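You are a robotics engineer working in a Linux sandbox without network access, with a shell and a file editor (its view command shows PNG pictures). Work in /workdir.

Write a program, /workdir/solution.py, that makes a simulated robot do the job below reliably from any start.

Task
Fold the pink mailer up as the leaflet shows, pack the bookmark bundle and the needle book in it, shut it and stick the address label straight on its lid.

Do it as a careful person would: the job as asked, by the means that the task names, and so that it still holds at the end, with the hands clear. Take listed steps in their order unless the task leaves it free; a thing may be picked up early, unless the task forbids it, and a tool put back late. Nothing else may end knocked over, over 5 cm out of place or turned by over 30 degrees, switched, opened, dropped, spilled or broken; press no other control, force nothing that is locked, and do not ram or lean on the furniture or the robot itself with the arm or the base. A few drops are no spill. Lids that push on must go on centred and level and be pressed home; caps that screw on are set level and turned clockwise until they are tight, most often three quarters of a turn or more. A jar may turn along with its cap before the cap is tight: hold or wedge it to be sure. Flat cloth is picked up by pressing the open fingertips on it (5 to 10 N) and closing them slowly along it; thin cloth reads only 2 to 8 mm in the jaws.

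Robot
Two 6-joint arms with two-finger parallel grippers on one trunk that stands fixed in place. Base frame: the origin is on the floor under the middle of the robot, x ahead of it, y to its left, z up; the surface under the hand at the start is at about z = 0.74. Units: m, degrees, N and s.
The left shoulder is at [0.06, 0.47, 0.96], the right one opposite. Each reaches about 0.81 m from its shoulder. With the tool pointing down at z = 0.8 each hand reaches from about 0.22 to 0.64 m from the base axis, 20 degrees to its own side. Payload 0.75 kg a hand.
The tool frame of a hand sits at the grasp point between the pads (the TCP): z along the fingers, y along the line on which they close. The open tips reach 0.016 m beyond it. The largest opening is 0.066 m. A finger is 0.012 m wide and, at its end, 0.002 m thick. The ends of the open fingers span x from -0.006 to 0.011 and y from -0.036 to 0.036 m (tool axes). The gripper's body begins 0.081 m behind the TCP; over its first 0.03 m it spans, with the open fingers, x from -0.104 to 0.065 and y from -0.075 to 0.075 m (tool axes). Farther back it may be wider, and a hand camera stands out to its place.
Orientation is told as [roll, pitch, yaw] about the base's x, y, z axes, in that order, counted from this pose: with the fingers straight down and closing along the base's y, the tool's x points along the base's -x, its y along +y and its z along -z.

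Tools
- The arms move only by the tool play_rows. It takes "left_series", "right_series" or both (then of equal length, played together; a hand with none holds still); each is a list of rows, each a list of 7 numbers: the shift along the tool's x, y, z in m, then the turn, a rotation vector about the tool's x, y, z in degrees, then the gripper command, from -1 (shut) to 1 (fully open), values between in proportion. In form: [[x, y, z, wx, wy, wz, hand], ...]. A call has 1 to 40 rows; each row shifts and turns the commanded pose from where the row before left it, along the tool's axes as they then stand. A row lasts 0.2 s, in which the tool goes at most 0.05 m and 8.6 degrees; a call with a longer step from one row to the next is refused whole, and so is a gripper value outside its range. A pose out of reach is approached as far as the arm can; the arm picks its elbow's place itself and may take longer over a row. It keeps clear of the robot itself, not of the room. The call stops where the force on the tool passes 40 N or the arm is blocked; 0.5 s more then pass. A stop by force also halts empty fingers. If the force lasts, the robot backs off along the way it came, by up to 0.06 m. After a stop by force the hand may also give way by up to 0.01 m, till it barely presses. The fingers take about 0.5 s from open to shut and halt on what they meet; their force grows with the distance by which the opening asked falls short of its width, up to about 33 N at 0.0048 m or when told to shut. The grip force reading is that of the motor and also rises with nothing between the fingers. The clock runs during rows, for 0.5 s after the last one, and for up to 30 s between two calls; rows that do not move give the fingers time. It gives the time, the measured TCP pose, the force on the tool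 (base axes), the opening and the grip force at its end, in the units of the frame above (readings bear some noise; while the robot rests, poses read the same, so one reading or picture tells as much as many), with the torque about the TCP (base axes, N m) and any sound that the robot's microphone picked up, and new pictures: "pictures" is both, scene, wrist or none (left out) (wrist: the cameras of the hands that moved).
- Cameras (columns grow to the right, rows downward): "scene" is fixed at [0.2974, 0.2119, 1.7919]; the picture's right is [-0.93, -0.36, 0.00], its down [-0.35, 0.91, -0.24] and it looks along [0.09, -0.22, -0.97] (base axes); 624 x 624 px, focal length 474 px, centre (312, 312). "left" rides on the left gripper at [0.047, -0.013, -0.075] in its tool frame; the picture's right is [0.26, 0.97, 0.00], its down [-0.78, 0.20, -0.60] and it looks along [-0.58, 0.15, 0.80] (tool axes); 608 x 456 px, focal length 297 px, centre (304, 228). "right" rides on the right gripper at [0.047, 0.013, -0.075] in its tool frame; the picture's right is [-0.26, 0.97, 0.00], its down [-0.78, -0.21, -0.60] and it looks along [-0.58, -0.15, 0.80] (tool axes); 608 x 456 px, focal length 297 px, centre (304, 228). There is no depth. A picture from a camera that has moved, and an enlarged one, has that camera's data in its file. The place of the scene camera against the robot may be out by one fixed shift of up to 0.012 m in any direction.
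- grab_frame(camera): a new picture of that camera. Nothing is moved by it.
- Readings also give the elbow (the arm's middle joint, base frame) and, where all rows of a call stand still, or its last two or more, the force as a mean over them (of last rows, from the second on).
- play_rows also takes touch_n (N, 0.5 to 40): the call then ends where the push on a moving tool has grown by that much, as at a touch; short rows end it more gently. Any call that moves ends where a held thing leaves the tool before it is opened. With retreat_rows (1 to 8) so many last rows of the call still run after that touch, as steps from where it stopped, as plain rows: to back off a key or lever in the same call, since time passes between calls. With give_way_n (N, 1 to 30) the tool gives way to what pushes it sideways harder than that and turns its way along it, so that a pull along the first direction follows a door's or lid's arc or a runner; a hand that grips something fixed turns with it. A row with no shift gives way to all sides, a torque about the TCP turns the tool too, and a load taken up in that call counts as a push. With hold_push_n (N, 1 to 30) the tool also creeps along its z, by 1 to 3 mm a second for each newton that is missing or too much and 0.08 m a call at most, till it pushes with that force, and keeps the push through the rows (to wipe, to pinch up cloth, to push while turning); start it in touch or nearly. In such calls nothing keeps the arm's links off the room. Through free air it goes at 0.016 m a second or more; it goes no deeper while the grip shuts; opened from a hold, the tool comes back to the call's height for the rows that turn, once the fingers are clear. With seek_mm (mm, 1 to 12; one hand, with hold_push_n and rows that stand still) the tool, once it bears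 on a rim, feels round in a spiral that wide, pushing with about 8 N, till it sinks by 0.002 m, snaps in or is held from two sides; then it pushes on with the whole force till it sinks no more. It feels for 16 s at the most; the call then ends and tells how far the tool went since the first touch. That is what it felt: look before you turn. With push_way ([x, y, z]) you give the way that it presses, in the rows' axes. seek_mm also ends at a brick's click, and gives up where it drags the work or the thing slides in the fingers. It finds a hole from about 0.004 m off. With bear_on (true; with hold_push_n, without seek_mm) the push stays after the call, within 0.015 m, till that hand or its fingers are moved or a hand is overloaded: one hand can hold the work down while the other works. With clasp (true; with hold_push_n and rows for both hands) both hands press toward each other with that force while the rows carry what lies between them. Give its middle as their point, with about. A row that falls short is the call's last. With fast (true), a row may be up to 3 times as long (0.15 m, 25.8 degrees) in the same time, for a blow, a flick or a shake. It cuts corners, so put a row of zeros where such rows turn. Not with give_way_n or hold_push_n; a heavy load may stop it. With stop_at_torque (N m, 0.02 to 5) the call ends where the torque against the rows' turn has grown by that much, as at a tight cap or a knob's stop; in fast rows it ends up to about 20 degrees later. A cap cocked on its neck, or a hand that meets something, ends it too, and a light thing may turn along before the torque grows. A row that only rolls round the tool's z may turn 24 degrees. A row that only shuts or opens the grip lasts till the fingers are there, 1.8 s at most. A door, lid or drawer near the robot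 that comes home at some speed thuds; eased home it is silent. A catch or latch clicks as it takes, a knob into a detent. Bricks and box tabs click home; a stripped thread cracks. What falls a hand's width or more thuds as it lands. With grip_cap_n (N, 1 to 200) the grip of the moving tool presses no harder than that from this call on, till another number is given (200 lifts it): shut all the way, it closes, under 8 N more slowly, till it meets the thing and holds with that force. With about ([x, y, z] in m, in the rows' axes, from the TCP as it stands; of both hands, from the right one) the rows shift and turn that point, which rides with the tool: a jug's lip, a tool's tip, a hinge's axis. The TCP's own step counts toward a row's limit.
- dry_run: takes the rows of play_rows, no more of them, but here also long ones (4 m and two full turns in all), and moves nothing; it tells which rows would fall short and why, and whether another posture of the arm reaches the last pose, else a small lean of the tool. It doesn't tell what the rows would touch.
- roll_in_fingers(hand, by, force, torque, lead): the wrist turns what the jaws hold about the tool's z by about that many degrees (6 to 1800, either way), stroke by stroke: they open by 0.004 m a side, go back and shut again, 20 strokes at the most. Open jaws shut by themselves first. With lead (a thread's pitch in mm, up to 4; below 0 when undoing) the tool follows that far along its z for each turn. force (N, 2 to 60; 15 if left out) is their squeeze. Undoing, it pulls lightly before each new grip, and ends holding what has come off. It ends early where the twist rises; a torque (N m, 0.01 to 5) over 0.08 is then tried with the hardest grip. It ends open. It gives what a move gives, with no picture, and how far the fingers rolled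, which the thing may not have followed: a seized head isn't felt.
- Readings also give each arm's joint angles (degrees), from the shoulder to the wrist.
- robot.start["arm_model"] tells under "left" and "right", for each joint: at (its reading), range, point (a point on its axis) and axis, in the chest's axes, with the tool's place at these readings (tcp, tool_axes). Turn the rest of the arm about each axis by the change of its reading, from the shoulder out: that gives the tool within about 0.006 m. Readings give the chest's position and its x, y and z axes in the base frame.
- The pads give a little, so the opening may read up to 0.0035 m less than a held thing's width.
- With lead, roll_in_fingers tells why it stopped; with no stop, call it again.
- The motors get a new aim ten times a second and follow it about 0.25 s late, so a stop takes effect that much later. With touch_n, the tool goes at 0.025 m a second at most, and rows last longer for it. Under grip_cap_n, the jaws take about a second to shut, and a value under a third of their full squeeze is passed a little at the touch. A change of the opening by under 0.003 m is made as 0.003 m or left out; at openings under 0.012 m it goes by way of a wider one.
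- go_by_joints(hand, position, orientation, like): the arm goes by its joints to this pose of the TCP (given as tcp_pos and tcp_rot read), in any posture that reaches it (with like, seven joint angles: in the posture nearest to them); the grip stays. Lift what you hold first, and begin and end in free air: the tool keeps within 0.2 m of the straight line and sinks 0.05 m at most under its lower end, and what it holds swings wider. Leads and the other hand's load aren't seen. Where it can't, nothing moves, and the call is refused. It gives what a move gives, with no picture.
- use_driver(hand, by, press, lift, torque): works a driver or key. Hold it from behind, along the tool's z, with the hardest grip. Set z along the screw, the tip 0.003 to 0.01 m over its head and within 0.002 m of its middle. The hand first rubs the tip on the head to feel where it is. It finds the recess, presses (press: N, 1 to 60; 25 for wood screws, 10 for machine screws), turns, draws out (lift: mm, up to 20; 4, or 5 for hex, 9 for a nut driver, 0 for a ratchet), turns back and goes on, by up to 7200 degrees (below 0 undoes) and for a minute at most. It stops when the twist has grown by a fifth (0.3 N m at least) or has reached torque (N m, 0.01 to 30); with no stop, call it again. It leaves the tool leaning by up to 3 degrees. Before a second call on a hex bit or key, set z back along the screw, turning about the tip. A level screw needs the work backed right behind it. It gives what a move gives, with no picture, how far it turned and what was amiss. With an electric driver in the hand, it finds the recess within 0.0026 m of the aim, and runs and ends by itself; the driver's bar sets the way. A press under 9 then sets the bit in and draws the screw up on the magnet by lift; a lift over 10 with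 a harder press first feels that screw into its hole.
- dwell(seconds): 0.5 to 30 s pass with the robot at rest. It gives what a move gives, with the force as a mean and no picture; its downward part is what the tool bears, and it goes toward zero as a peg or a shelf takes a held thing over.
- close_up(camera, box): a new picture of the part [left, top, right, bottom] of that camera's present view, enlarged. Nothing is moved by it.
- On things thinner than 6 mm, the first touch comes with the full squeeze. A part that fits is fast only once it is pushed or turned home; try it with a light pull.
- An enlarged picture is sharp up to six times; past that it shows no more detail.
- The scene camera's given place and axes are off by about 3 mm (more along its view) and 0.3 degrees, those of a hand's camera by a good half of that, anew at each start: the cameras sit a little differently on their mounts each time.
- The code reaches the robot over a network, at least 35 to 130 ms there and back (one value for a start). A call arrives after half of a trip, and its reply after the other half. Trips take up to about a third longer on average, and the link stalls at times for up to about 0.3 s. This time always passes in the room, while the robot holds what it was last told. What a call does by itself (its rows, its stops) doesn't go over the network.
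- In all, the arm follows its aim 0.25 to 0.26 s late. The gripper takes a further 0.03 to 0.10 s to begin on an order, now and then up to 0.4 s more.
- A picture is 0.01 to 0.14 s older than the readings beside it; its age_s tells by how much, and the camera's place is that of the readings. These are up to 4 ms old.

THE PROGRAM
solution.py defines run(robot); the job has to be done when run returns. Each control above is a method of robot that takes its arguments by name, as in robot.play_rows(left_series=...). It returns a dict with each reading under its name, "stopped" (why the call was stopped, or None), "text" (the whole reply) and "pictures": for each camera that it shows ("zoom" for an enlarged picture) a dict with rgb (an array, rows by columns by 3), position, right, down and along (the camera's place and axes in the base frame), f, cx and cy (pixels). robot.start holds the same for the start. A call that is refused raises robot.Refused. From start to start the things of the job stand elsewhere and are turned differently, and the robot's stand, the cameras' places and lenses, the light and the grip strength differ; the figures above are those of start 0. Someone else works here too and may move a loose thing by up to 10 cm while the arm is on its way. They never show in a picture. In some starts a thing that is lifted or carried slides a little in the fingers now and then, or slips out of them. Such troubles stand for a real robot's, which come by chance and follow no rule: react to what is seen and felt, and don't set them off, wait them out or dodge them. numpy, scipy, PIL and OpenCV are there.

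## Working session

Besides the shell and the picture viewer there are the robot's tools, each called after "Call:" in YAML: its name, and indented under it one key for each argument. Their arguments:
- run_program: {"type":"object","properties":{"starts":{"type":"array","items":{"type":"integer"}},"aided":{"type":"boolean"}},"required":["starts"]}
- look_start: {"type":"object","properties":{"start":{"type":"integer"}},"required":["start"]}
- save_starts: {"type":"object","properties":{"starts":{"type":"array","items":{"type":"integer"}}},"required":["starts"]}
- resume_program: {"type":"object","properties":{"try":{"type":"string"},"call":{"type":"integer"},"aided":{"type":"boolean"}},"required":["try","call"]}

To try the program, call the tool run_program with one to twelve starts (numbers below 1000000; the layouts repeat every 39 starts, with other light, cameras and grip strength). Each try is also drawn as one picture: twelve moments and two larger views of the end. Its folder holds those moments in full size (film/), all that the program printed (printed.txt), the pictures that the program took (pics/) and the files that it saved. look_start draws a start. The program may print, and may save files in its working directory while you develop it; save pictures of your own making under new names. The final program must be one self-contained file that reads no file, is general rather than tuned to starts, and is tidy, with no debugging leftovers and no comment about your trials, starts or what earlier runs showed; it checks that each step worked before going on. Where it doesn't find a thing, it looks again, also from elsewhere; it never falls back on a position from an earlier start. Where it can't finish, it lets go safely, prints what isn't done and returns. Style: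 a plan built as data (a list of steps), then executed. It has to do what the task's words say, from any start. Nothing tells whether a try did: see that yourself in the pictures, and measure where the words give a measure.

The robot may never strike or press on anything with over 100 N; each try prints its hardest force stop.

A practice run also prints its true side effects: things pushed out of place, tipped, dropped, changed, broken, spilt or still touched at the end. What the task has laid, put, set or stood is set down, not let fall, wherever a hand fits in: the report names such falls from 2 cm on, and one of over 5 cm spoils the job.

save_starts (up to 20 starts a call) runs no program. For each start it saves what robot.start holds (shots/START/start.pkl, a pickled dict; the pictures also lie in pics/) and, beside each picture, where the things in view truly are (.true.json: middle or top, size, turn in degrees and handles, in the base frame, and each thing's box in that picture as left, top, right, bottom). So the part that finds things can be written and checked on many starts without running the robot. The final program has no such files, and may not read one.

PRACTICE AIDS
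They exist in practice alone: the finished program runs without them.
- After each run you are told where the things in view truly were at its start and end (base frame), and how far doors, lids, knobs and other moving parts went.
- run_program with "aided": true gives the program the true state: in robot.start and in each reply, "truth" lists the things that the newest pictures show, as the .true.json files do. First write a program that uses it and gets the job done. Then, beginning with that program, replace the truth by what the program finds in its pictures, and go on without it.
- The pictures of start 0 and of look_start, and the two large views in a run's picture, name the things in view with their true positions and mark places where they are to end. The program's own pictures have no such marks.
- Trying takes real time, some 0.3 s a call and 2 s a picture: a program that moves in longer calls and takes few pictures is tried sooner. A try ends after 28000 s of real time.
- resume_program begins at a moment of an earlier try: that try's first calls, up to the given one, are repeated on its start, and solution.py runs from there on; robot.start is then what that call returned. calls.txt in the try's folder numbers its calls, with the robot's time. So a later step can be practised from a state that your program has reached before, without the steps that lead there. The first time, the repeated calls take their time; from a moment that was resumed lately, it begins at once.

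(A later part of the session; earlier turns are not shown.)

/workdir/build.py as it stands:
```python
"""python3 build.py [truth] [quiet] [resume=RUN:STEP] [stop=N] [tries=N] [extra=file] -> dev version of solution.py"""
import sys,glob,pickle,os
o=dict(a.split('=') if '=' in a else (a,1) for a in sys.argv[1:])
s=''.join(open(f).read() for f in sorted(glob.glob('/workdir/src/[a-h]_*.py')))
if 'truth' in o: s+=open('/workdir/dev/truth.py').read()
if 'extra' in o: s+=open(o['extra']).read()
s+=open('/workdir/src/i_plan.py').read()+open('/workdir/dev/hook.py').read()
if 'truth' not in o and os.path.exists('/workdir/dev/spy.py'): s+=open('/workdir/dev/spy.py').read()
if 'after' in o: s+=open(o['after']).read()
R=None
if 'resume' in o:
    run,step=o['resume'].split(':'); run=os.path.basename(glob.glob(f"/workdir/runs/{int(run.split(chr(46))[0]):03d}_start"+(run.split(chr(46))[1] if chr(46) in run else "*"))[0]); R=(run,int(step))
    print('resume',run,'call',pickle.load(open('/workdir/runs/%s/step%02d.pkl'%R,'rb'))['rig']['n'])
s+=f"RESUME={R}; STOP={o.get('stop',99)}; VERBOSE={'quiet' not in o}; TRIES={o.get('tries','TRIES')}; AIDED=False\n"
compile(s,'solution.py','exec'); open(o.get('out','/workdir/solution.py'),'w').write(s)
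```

Call:
resume_program:
  try: "075_start3"
  call: 22
  aided: true

```text
start 3: the program ran to its end; ended at 77 s after 46 calls; force stops 0; side effects: none; picture: runs/078_start3/film.png
truly, at the start (base frame, m): pink mailer middle [0.345, -0.04, 0.741], turned -106.0 degrees; bookmark bundle middle [0.514, 0.212, 0.753], turned 163.0 degrees; pink mailer inside top [0.349, -0.041, 0.743], turned -106.0 degrees; needle book middle [0.548, 0.311, 0.753], turned 157.0 degrees; address label middle [0.432, -0.42, 0.815], turned -82.0 degrees; pink mailer left front ear middle [0.299, 0.087, 0.741], turned to -0.0 degrees (shut 90.0, open 0.0); pink mailer right front ear middle [0.239, -0.124, 0.741], turned to -0.0 degrees (shut 90.0, open 0.0); pink mailer left outer wall middle [0.379, 0.076, 0.741], turned to -0.0 degrees (shut 90.0, open 0.0); pink mailer front wall middle [0.268, -0.018, 0.741], turned to 0.0 degrees (shut 90.0, open 0.0); pink mailer right outer wall middle [0.312, -0.156, 0.741], turned to -0.0 degrees (shut 90.0, open 0.0); pink mailer left wall top middle [0.388, 0.107, 0.741], turned to -0.0 degrees (shut 90.0, open 0.0); pink mailer left inner wall middle [0.397, 0.138, 0.741], turned to -0.0 degrees (shut 90.0, open 0.0); pink mailer right wall top middle [0.303, -0.188, 0.741], turned to -0.0 degrees (shut 90.0, open 0.0); pink mailer right inner wall middle [0.294, -0.218, 0.741], turned to -0.0 degrees (shut 90.0, open 0.0); pink mailer right back ear middle [0.391, -0.168, 0.741], turned to 0.0 degrees (shut 90.0, open 0.0); pink mailer back wall middle [0.423, -0.063, 0.741], turned to -0.0 degrees (shut 90.0, open 0.0)
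truly, at the end (base frame, m): pink mailer middle [0.342, -0.036, 0.742], turned -93.0 degrees; bookmark bundle middle [0.514, 0.212, 0.753], turned 163.0 degrees; pink mailer inside top [0.346, -0.036, 0.743], turned -93.0 degrees; needle book middle [0.548, 0.311, 0.753], turned 157.0 degrees; address label middle [0.432, -0.42, 0.815], turned -82.0 degrees; pink mailer right lid wing middle [0.496, -0.146, 0.745], turned to 9.5 degrees (shut 90.0, open 0.0); pink mailer right back ear middle [0.415, -0.15, 0.742], turned to 0.2 degrees (shut 90.0, open 0.0); pink mailer lid middle [0.502, -0.045, 0.741], turned to 0.0 degrees (shut 90.0, open 0.0); pink mailer back wall middle [0.423, -0.04, 0.742], turned to -0.0 degrees (shut 90.0, open 0.0); pink mailer tuck flap middle [0.578, -0.05, 0.742], turned to 0.2 degrees (shut 90.0, open 0.0); pink mailer right outer wall middle [0.335, -0.156, 0.742], turned to 0.0 degrees (shut 90.0, open 0.0); pink mailer right wall top middle [0.333, -0.189, 0.742], turned to -0.2 degrees (shut 90.0, open 0.0); pink mailer right inner wall middle [0.331, -0.221, 0.742], turned to 0.2 degrees (shut 90.0, open 0.0); pink mailer left lid wing middle [0.508, 0.056, 0.742], turned to 0.1 degrees (shut 90.0, open 0.0); pink mailer left back ear middle [0.428, 0.069, 0.742], turned to 0.0 degrees (shut 90.0, open 0.0); pink mailer right front ear middle [0.256, -0.141, 0.742], turned to 0.0 degrees (shut 90.0, open 0.0)
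truly, parts that move: pink mailer left front ear turns from 90 (shut) to 0 (open) degrees: -0 at the start, -0 to -0 on the way, 0 at the end; pink mailer right front ear turns from 90 (shut) to 0 (open) degrees: -0 at the start, -0 to -0 on the way, 0 at the end; pink mailer left outer wall turns from 90 (shut) to 0 (open) degrees: -0 at the start, -0 to -0 on the way, 0 at the end; pink mailer front wall turns from 90 (shut) to 0 (open) degrees: 0 at the start, 0 to 0 on the way, 0 at the end; pink mailer right outer wall turns from 90 (shut) to 0 (open) degrees: -0 at the start, -0 to 0.1 on the way, 0 at the end; pink mailer left wall top turns from 90 (shut) to 0 (open) degrees: -0 at the start, -0.2 to -0 on the way, -0.2 at the end; pink mailer left inner wall turns from 90 (shut) to 0 (open) degrees: -0 at the start, -0 to 0.2 on the way, 0.2 at the end; pink mailer right wall top turns from 90 (shut) to 0 (open) degrees: -0 at the start, -0.4 to -0 on the way, -0.2 at the end
Trouble: enough.
FAILED 1 raise the back wall
calls 68 sim 77 real 35
```

```bash
cd /workdir; cut -c1-250 runs/078*/log.txt | tail -32
```

```text
25 27 look (-0.0,0.3,-0.2) back=999/0 lid=999/0
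28 27 look (0.0,0.0,0.0)
28 27 place 20 [340. -40.] -90
28 27 spot left 16 ((170, 0, 3), 15, 0, 0)
33 33 look (0.0,0.0,0.0)
34 35 hold left lag[1 0 1] F[-1 -2 10]
34 35 spot right 16 ((170, 0, 3), 15, 45, 0)
39 40 look (0.0,0.0,0.0)
40 42 hold right lag[1 0 1] F[ 2 -2 14]
41 45 dragged left lag[ 5 -4  1] F[ 2  8 10]
41 45 dragged right lag[5 3 0] F[  2 -11  19]
46 48 look (-3.0,7.0,-3.0)
47 51 spot left 16 ((10, -5, 3), 35, -55, 0)
52 58 look (0.0,0.0,0.0) RW=0/0
53 60 F [8.5, 7.8, 11.8] [ 40.1  45.9  86.8 -27.3  34.5  68.7] [ 40.3  44.3  85.5 -28.   33.6  68.7]
53 60 lag [-0.8 -1.4 -0. ]
54 63 F [3.6, 2.1, 11.8] [ 40.7  46.3  85.9 -27.1  35.   68.7] [ 40.5  44.6  84.9 -27.7  34.5  69.4]
54 63 pinch R wing 57.5
55 65 F [-8.7, -8.0, 17.3] [ 47.4  58.9  60.8 -34.7  68.4  63.3] [ 47.2  57.   60.1 -35.6  68.6  64.2]
56 65 pried 54.8 RW=30
57 67 NOTE 9 right hand out of reach, approached as far as the arm can: row 1 (row 1: the arm can't take that pose from this posture; short by 0.0 m and 3.0 degrees)
58 68 up 1.0 [ 517.5 -147.2  759. ] [-1.6, -2.8, 2.5] [ 47.   56.9  60.  -36.   69.1  64.4]
59 69 up 0.9 [ 517.3 -147.   757.8] [6.1, 7.6, 12.9] [ 47.2  55.8  62.6 -37.4  66.6  67.5]
60 70 up 1.0 [ 517.2 -147.2  758. ] [9.5, 7.9, 7.6] [ 47.2  55.7  62.8 -37.5  66.5  67.4]
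61 71 up 0.9 [ 516.4 -147.8  758.2] [12.4, 11.1, 1.9] [ 47.2  55.6  63.1 -37.4  66.5  67.5]
62 72 up 1.0 [ 513.4 -148.9  758.6] [12.6, 11.3, -2.3] [ 47.3  55.5  63.1 -36.8  67.2  66.8]
63 73 up 1.0 [ 510.4 -150.1  758.8] [12.3, 13.4, -4.5] [ 47.3  55.3  63.2 -36.3  67.8  66. ]
64 74 up 0.9 [ 507.6 -150.2  760.1] [12.3, 13.0, -8.1] [ 47.4  55.   63.4 -35.8  68.3  65. ]
64 74 TROUBLE enough
68 77 look (-0.7,-5.0,0.0) back=-0/0 lid=0/0
68 77 NOT DONE raise the back wall
68 77 == end
```

```bash
cd /workdir; ls; wc -l src/* dev/* build.py
```

```text
build.py
dev
fk.sh
last.sh
mk.sh
pics
runs
shots
solution.py
src
start0
tmp
    92 src/a_geom.py
   126 src/b_arms.py
    38 src/c_mailer.py
   100 src/d_room.py
     7 src/e_vision.py
    97 src/f_hold.py
   209 src/g_fold.py
   122 src/h_pack.py
    31 src/i_plan.py
    67 dev/d1.py
    39 dev/e1.py
    23 dev/e10.py
    18 dev/e11.py
    15 dev/e12.py
    27 dev/e13.py
     3 dev/e14.py
    13 dev/e15.py
    27 dev/e16.py
     3 dev/e17.py
     5 dev/e18.py
     7 dev/e19.py
    22 dev/e2.py
     9 dev/e20.py
     6 dev/e21.py
     9 dev/e22.py
     9 dev/e23.py
     4 dev/e24.py
    11 dev/e25.py
     3 dev/e26.py
     5 dev/e27.py
     4 dev/e28.py
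     4 dev/e29.py
    12 dev/e3.py
     3 dev/e30.py
     9 dev/e31.py
    13 dev/e32.py
    12 dev/e33.py
    22 dev/e34.py
    17 dev/e35.py
     9 dev/e36.py
    30 dev/e4.py
    12 dev/e5.py
    23 dev/e6.py
    22 dev/e7.py
    33 dev/e8.py
    23 dev/e9.py
    38 dev/fake.py
    60 dev/fake2.py
    56 dev/geo.py
    69 dev/hook.py
    45 dev/k0.py
    71 dev/k1.py
   125 dev/m0.py
   121 dev/m1.py
    11 dev/mont.py
   113 dev/s1.py
    76 dev/s2.py
    76 dev/s3.py
    17 dev/s4.py
    54 dev/t1.py
    97 dev/truth.py
    40 dev/v0.py
    57 dev/v1.py
    15 build.py
  2536 total
```

```bash
cd /workdir; cat src/a_geom.py src/b_arms.py
```

```text
"""Folds the pink mailer, packs it, shuts it and sticks the address label on its lid.

Lengths are in mm, angles in degrees, forces in N; a pose is a 4 x 4 matrix. The mailer's frame lies on the table
under the middle of its base, with X to its right and Y toward its lid. The job is the list PLAN at the end.
"""
import re
from collections import namedtuple
import cv2
import numpy as np
from scipy.ndimage import map_coordinates
from scipy.optimize import least_squares
from scipy.spatial import cKDTree
from scipy.spatial.transform import Rotation
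## Poses
EX,EY,EZ=np.eye(3)
DOWN=np.diag([-1.,1,-1])
def sind(a): return np.sin(np.radians(a))
def cosd(a): return np.cos(np.radians(a))
def atan2d(y,x): return np.degrees(np.arctan2(y,x))
def wrap(a): return (a+180)%360-180
def unit(v): return np.array(v,float)/np.linalg.norm(v)
def pose(p=(0,0,0),R=None):
    T=np.eye(4); T[:3,3]=p
    if R is not None: T[:3,:3]=R
    return T
def shift(x,y,z): return pose((x,y,z))
def Rx(a): c,n=cosd(a),sind(a); return np.array([[1,0,0,0],[0,c,-n,0],[0,n,c,0],[0,0,0,1.]])
def Ry(a): c,n=cosd(a),sind(a); return np.array([[c,0,n,0],[0,1,0,0],[-n,0,c,0],[0,0,0,1.]])
def Rz(a): c,n=cosd(a),sind(a); return np.array([[c,-n,0,0],[n,c,0,0],[0,0,1,0],[0,0,0,1.]])
def rotation(vector): return cv2.Rodrigues(np.radians(np.array(vector,float)))[0]
def rotvec(R): return Rotation.from_matrix(R).as_rotvec(degrees=True)
def twist(x): return pose(x[:3],rotation(x[3:6]))
def inv(T): return pose(-T[:3,:3].T@T[:3,3],T[:3,:3].T)
def at(T,points): return np.asarray(points,float)@T[:3,:3].T+T[:3,3]
def yaw_of(T): return atan2d(T[1,0],T[0,0])
def between(A,B,t): return pose(A[:3,3]*(1-t)+B[:3,3]*t,A[:3,:3]@rotation(t*rotvec(A[:3,:3].T@B[:3,:3])))
def apart(A,B):
    """The distance and the angle between two poses."""
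    return np.linalg.norm(A[:3,3]-B[:3,3]),np.degrees(np.arccos(np.clip((np.sum(A[:3,:3]*B[:3,:3])-1)/2,-1,1)))
def up(T,d): return shift(0,0,d)@T
def back(T,d): return T@shift(0,0,-d)
def moved(T,frame,*d):
    """T shifted by d along the axes of frame."""
    return pose(frame[:3,:3]@d)@T
def hand(point,along,closing,camera,offset=0):
    """The pose of the fingertips, with the big camera housing toward camera.

    The place that lies offset from their middle along the closing line is at point.
    """
    z=unit(along); y=unit(np.array(closing,float)-z*np.dot(closing,z)); T=pose(point,np.c_[np.cross(y,z),y,z])@shift(0,-offset,0)
    return T@Rz(180) if T[:3,0]@camera>0 else T
def lean(tilt,azimuth): return np.array([-sind(tilt)*cosd(azimuth),-sind(tilt)*sind(azimuth),-cosd(tilt)])
def outline(polygon,step):
    """Points along a polygon and its direction at each."""
    points,ways=[],[]; polygon=np.array(polygon,float)
    for a,b in zip(polygon,np.roll(polygon,-1,0)):
        n=max(1,int(np.linalg.norm(b-a)/step)); points.append(a+np.outer((np.arange(n)+.5)/n,b-a)); ways.append(np.tile(unit(b-a),(n,1)))
    return np.vstack(points),np.vstack(ways)
## Arm kinematics
HANDS=('left','right')
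SIDE={'left':-1,'right':1}
OTHER={'left':'right','right':'left'}
SHOULDER={'left':np.array([60.,470,960]),'right':np.array([60.,-470,960])}
UPPER,ELBOW,FORE,WRIST=300.,59.6,300.,199.8
LIMITS=np.array([[-175,175],[-104,70],[2,178],[-175,175],[-105,126],[-175,175.]])
TIP=shift(2.5,0,16)  # the middle of the fingertips, seen from the TCP
def read_pose(reply,h): return pose(np.array(reply[h+'_tcp_pos'])*1000,Rotation.from_euler('xyz',reply[h+'_tcp_rot'],degrees=True).as_matrix()@DOWN)
def read_joints(reply,h): sg=SIDE[h]; return np.array(reply[h+'_joint angles'])[[0,1,3,4,5,6]]*[sg,1,1,sg,1,sg]
def links(h,q):
    """The frames behind the six joints; the last one is the TCP's."""
    waist=pose(SHOULDER[h])@Rz(q[0]); upper=waist@Ry(q[1]); elbow=upper@shift(ELBOW,0,UPPER)@Ry(q[2]); fore=elbow@shift(0,0,FORE)@Rz(q[3]); wrist=fore@Ry(q[4])
    return waist,upper,elbow,fore,wrist,wrist@Rz(q[5])@shift(0,0,WRIST)
def fk(h,q): return links(h,q)[5]
def jacobian(h,q,point):
    """The speed of a point of the hand and the axis of turn for each joint."""
    frames=links(h,q); axes=np.array([F[:3,k] for F,k in zip(frames,(2,1,1,2,1,2))])
    return np.cross(axes,point-np.array([F[:3,3] for F in frames])).T,axes.T
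def ik(h,T):
    """The two postures that put the TCP at T, with the wrist bent either way; none if it is too far."""
    w=T[:3,3]-WRIST*T[:3,2]-SHOULDER[h]; reach=np.linalg.norm(w); upper=np.hypot(UPPER,ELBOW); kink=atan2d(ELBOW,UPPER)
    if not 50<reach<upper+FORE-.5: return []
    bend=np.degrees(np.arccos((reach**2-upper**2-FORE**2)/(2*upper*FORE)))
    arm=[atan2d(w[1],w[0]),atan2d(np.hypot(w[0],w[1]),w[2])-atan2d(FORE*sind(bend),upper+FORE*cosd(bend))-kink,bend+kink]
    R=(Rz(arm[0])@Ry(arm[1]+arm[2]))[:3,:3].T@T[:3,:3]
    a,b,c=atan2d(R[1,2],R[0,2]),atan2d(np.hypot(R[0,2],R[1,2]),R[2,2]),atan2d(R[2,1],-R[2,0])
    return [np.array([*arm,a,b,c]),np.array([*arm,wrap(a+180),-b,wrap(c+180)])]
def refine(h,T,q):
    """The posture next to q that puts the TCP at T."""
    for _ in range(3):
        F=fk(h,q); speed,axes=jacobian(h,q,F[:3,3]); J=np.vstack([np.radians(speed),3*axes]); miss=np.r_[T[:3,3]-F[:3,3],3*rotvec(T[:3,:3]@F[:3,:3].T)]
        q=q+np.linalg.solve(J.T@J+.05*np.eye(6),J.T@miss)
    return q
## Driving the soft arms
PLAY=np.array([.13,.60,.35,.12,.12,.10])  # how far friction lets each joint trail its command
STIFFNESS=np.radians([150,530,450,156,74,21.])*1000  # N mm a degree
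class Trouble(Exception):
    """A step went otherwise than it should."""
class OutOfReach(Trouble):
    """An arm cannot take a pose."""
# A way is a list of poses and of these. What is left out stays as it is.
To=namedtuple('To','pose width force',defaults=(None,None))
Swing=namedtuple('Swing','posture')
Grip=namedtuple('Grip','width rows',defaults=(3,))
Push=namedtuple('Push','down')
class Arm:
    """One arm. Its posture reads q, is wanted at q_wanted and is commanded to q_told."""
    def __init__(s,h,reply):
        s.h=h; s.offset=np.zeros(6); s.mount=np.eye(4); s.heading=np.zeros(6); s.holds=None; s.carries=None; s.held_width=0
        s.read(reply); s.width=s.opening; s.resync()
    def read(s,reply): s.q=refine(s.h,read_pose(reply,s.h),read_joints(reply,s.h)); s.opening=reply[s.h+'_opening']*1000
    def resync(s): s.q_told=s.q.copy(); s.q_wanted=s.q.copy(); s.force=np.zeros(3)
    def tip(s,q=None): return fk(s.h,(s.q if q is None else q)+s.offset)@TIP
    def goal(s): return s.tip(s.q_wanted)
    def lag(s): return (s.goal()-s.tip())[:3,3]
    def lacking(s,way):
        """The push along way that would take the fingertips to where they are wanted."""
        J=way@jacobian(s.h,s.q+s.offset,s.tip()[:3,3])[0]; return way@s.lag()/np.radians(J@(J/STIFFNESS))
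    def solve(s,T,near=None,bend=0):
        """The posture for a pose of the fingertips: with the wrist bent that way, or else next to near."""
        found=[q-s.offset for q in ik(s.h,T@inv(TIP))]; found=[q for q in found if np.all(q>LIMITS[:,0]+1.5) and np.all(q<LIMITS[:,1]-1.5)]
        if not found: raise OutOfReach(f'the {s.h} hand cannot reach {T[:3,3].round()}')
        near=s.q_wanted if near is None else near
        return min(found,key=lambda q:-bend*q[4] if bend else np.abs(q-near).sum())
    def swing(s,start,end):
        """Postures from start to end, a row apart. The forearm rolls only while the wrist is bent."""
        t=np.linspace(0,1,101); fine=start+np.outer(t,end-start)
        share=np.cumsum(np.minimum(np.abs(fine[:,4]),20)**2+1); roll=start[3]+(end[3]-start[3])*(share-share[0])/(share[-1]-share[0])
        fine[:,5]=np.clip(fine[:,5]+fine[:,3]-roll,-173,173); fine[:,3]=roll
        tips=[s.tip(q) for q in fine[::10]]; gaps=np.array([apart(A,B) for A,B in zip(tips,tips[1:])])
        rows=np.r_[0,np.cumsum(np.max([gaps[:,0]/35,gaps[:,1]/6.5,np.abs(np.diff(fine[::10],axis=0)).max(1)/9],0))]+t[::10]*1e-6
        picks=np.interp(np.linspace(0,rows[-1],int(rows[-1])+2)[1:],rows,t[::10])
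        return np.array([np.interp(picks,t,joint) for joint in fine.T]).T
    def line(s,q,end,speed,turn):
        """Postures along the straight line from q to the pose end, each with its share of the way."""
        start=s.tip(q); length,angle=apart(start,end); n=np.ceil(max(length/(speed*.2),angle/(turn*.2),1)); t=0
        while t<1-1e-9:
            step=min(1/n,1-t)
            while np.abs((ahead:=s.solve(between(start,end,t+step),q))-q).max()>=9:
                step/=2
                if step<.02/n: raise OutOfReach(f'the {s.h} wrist cannot follow to {end[:3,3].round()}')
            t,q=t+step,ahead
            yield t,q
    def plan(s,way,speed,turn):
        """The posture, opening and force for each row of a way."""
        states=[(s.q_wanted,s.width,s.force)]
        for part in way:
            q,width,force=states[-1]
            if isinstance(part,Grip): states+=[(q,part.width,force)]*part.rows
            elif isinstance(part,Push): states+=[(q,width,force*(1-t)-t*part.down*EZ) for t in (1/3,2/3,1)]
            elif isinstance(part,Swing): states+=[(x,width,force) for x in s.swing(q,part.posture)]
            else:
                part=part if isinstance(part,To) else To(part)
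                wider=0 if part.width is None else part.width-width; end=force if part.force is None else np.array(part.force,float)
                states+=[(x,width+t*wider,force*(1-t)+t*end) for t,x in s.line(q,part.pose,speed,turn)]
        return states[1:]
    def rows(s,states):
        """The rows that lead the soft, sticky joints through these states."""
        rows=[]; s.q_expected=s.q.copy()
        for q,width,force in states:
            load=jacobian(s.h,q+s.offset,s.tip(q)[:3,3])[0].T@force/STIFFNESS
            change=np.where(np.abs(q-s.q_wanted)>.03,q-s.q_wanted,load) if force.any() else q-s.q_expected
            moving=np.abs(change)>(.005 if force.any() else .03)
            s.heading=np.where(moving,np.sign(change),s.heading); s.q_expected=np.where(moving,q,s.q_expected)
            told=q+PLAY*s.heading+load; start=fk(s.h,s.q_told); length,angle=apart(start,fk(s.h,told)); excess=max(length/48,angle/8.3)
            if excess>1: told=s.q_told+(told-s.q_told)*.97/excess
            step=inv(start)@fk(s.h,told)
            rows.append(np.r_[step[:3,3]/1000,rotvec(step[:3,:3]),np.clip(width/33-1,-1,1)].tolist())
            s.q_told,s.q_wanted,s.force,s.width=told,q,force,width
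        return rows
    def trim(s):
        """Learns from a move through free air how far the robot's command has drifted from q_told."""
        drift=between(np.eye(4),inv(fk(s.h,s.q_expected))@fk(s.h,s.q),.7); s.q_told=refine(s.h,fk(s.h,s.q_told)@drift,s.q_told)
class Rig:
    """The robot and what is known of the things before it."""
    def __init__(s,robot):
        s.robot=robot; s.arm={h:Arm(h,robot.start) for h in HANDS}; s.scene=robot.start['pictures']['scene']; s.scene_pose=camera_pose(s.scene)
        s.mailer=None; s.folds=dict.fromkeys(PANELS,0); s.things={}; s.far_end=575; s.clicked=False
    def call(s,name,**arguments):
        try: reply=getattr(s.robot,name)(**arguments)
        except s.robot.Refused as reason: raise Trouble(f'the robot refused: {reason}') from None
        if 'left_tcp_pos' in reply:
            for arm in s.arm.values(): arm.read(reply)
        s.clicked|='click' in reply.get('text','')
        return reply
    def play(s,states,free=False,wait=0,**options):
        """Plays rows for one or both hands. Any stop lets both arms go slack, so their pushes are taken up again."""
        n=max(map(len,states.values()))+wait; states={h:x+x[-1:]*(n-len(x)) for h,x in states.items()}; done=0
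        while done<n:
            stop=s.call('play_rows',**{h+'_series':s.arm[h].rows(x[done:done+40]) for h,x in states.items()},**options)['stopped']
            if not stop: done+=40; continue
            if 'left the tool' not in stop:
                for arm in s.arm.values(): arm.resync()
                raise Trouble('a hand was stopped')
            for arm in s.arm.values(): arm.q_told=arm.q.copy()
            idle={h+'_series':arm.rows([(arm.q_wanted,arm.width,arm.force)]*2) for h,arm in s.arm.items() if h not in states}
            if idle: s.call('play_rows',**idle)
            done=min(done+int(re.search(r'row (\d+)',stop+' row 1')[1])-1,n-1)
        for h in states:
            arm=s.arm[h]; length,angle=apart(arm.tip(),arm.goal())
            if length>45 or angle>15 or abs(arm.q[3]-arm.q_wanted[3])>100:
                dev('astray',arm.q.round(),arm.q_wanted.round()); arm.resync(); raise Trouble(f'the {h} hand is not where it was sent')
            if free and not arm.force.any(): arm.trim()
    def move(s,h,*way,speed=60,turn=25,**how):
        """Takes one hand along a way. Rows cannot tell which way the wrist is to bend, so it passes straight by its joints."""
        arm=s.arm[h]; states=arm.plan(way,speed,turn)
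        while True:
            bends=np.array([q[4] for q,_,_ in states])*np.sign(arm.q_wanted[4]); beyond=np.flatnonzero(bends<-7)
            if not len(beyond): return s.play({h:states},**how)
            before=np.flatnonzero(bends[:beyond[0]]>7); states,first=states[beyond[0]:],states[:before.max(initial=-1)+1]
            if first: s.play({h:first},free=True)
            s.go_by_joints(h,states[0][0])
    def go_by_joints(s,h,q):
        arm=s.arm[h]; T=fk(h,q); sg=SIDE[h]; turn=Rotation.from_matrix(T[:3,:3]@DOWN).as_euler('xyz',degrees=True)
        reply=s.call('go_by_joints',hand=h,position=(T[:3,3]/1000).tolist(),orientation=turn.tolist(),like=np.insert(q*[sg,1,1,sg,1,sg],2,0).tolist()); arm.resync()
        dev('by joints',(arm.q-q).round(1))
        if reply['stopped']: raise Trouble(f'the {h} arm was stopped')
        arm.q_told,arm.q_wanted=q,q
    def settle(s,h): s.move(h,Grip(s.arm[h].width,2),free=True)
```

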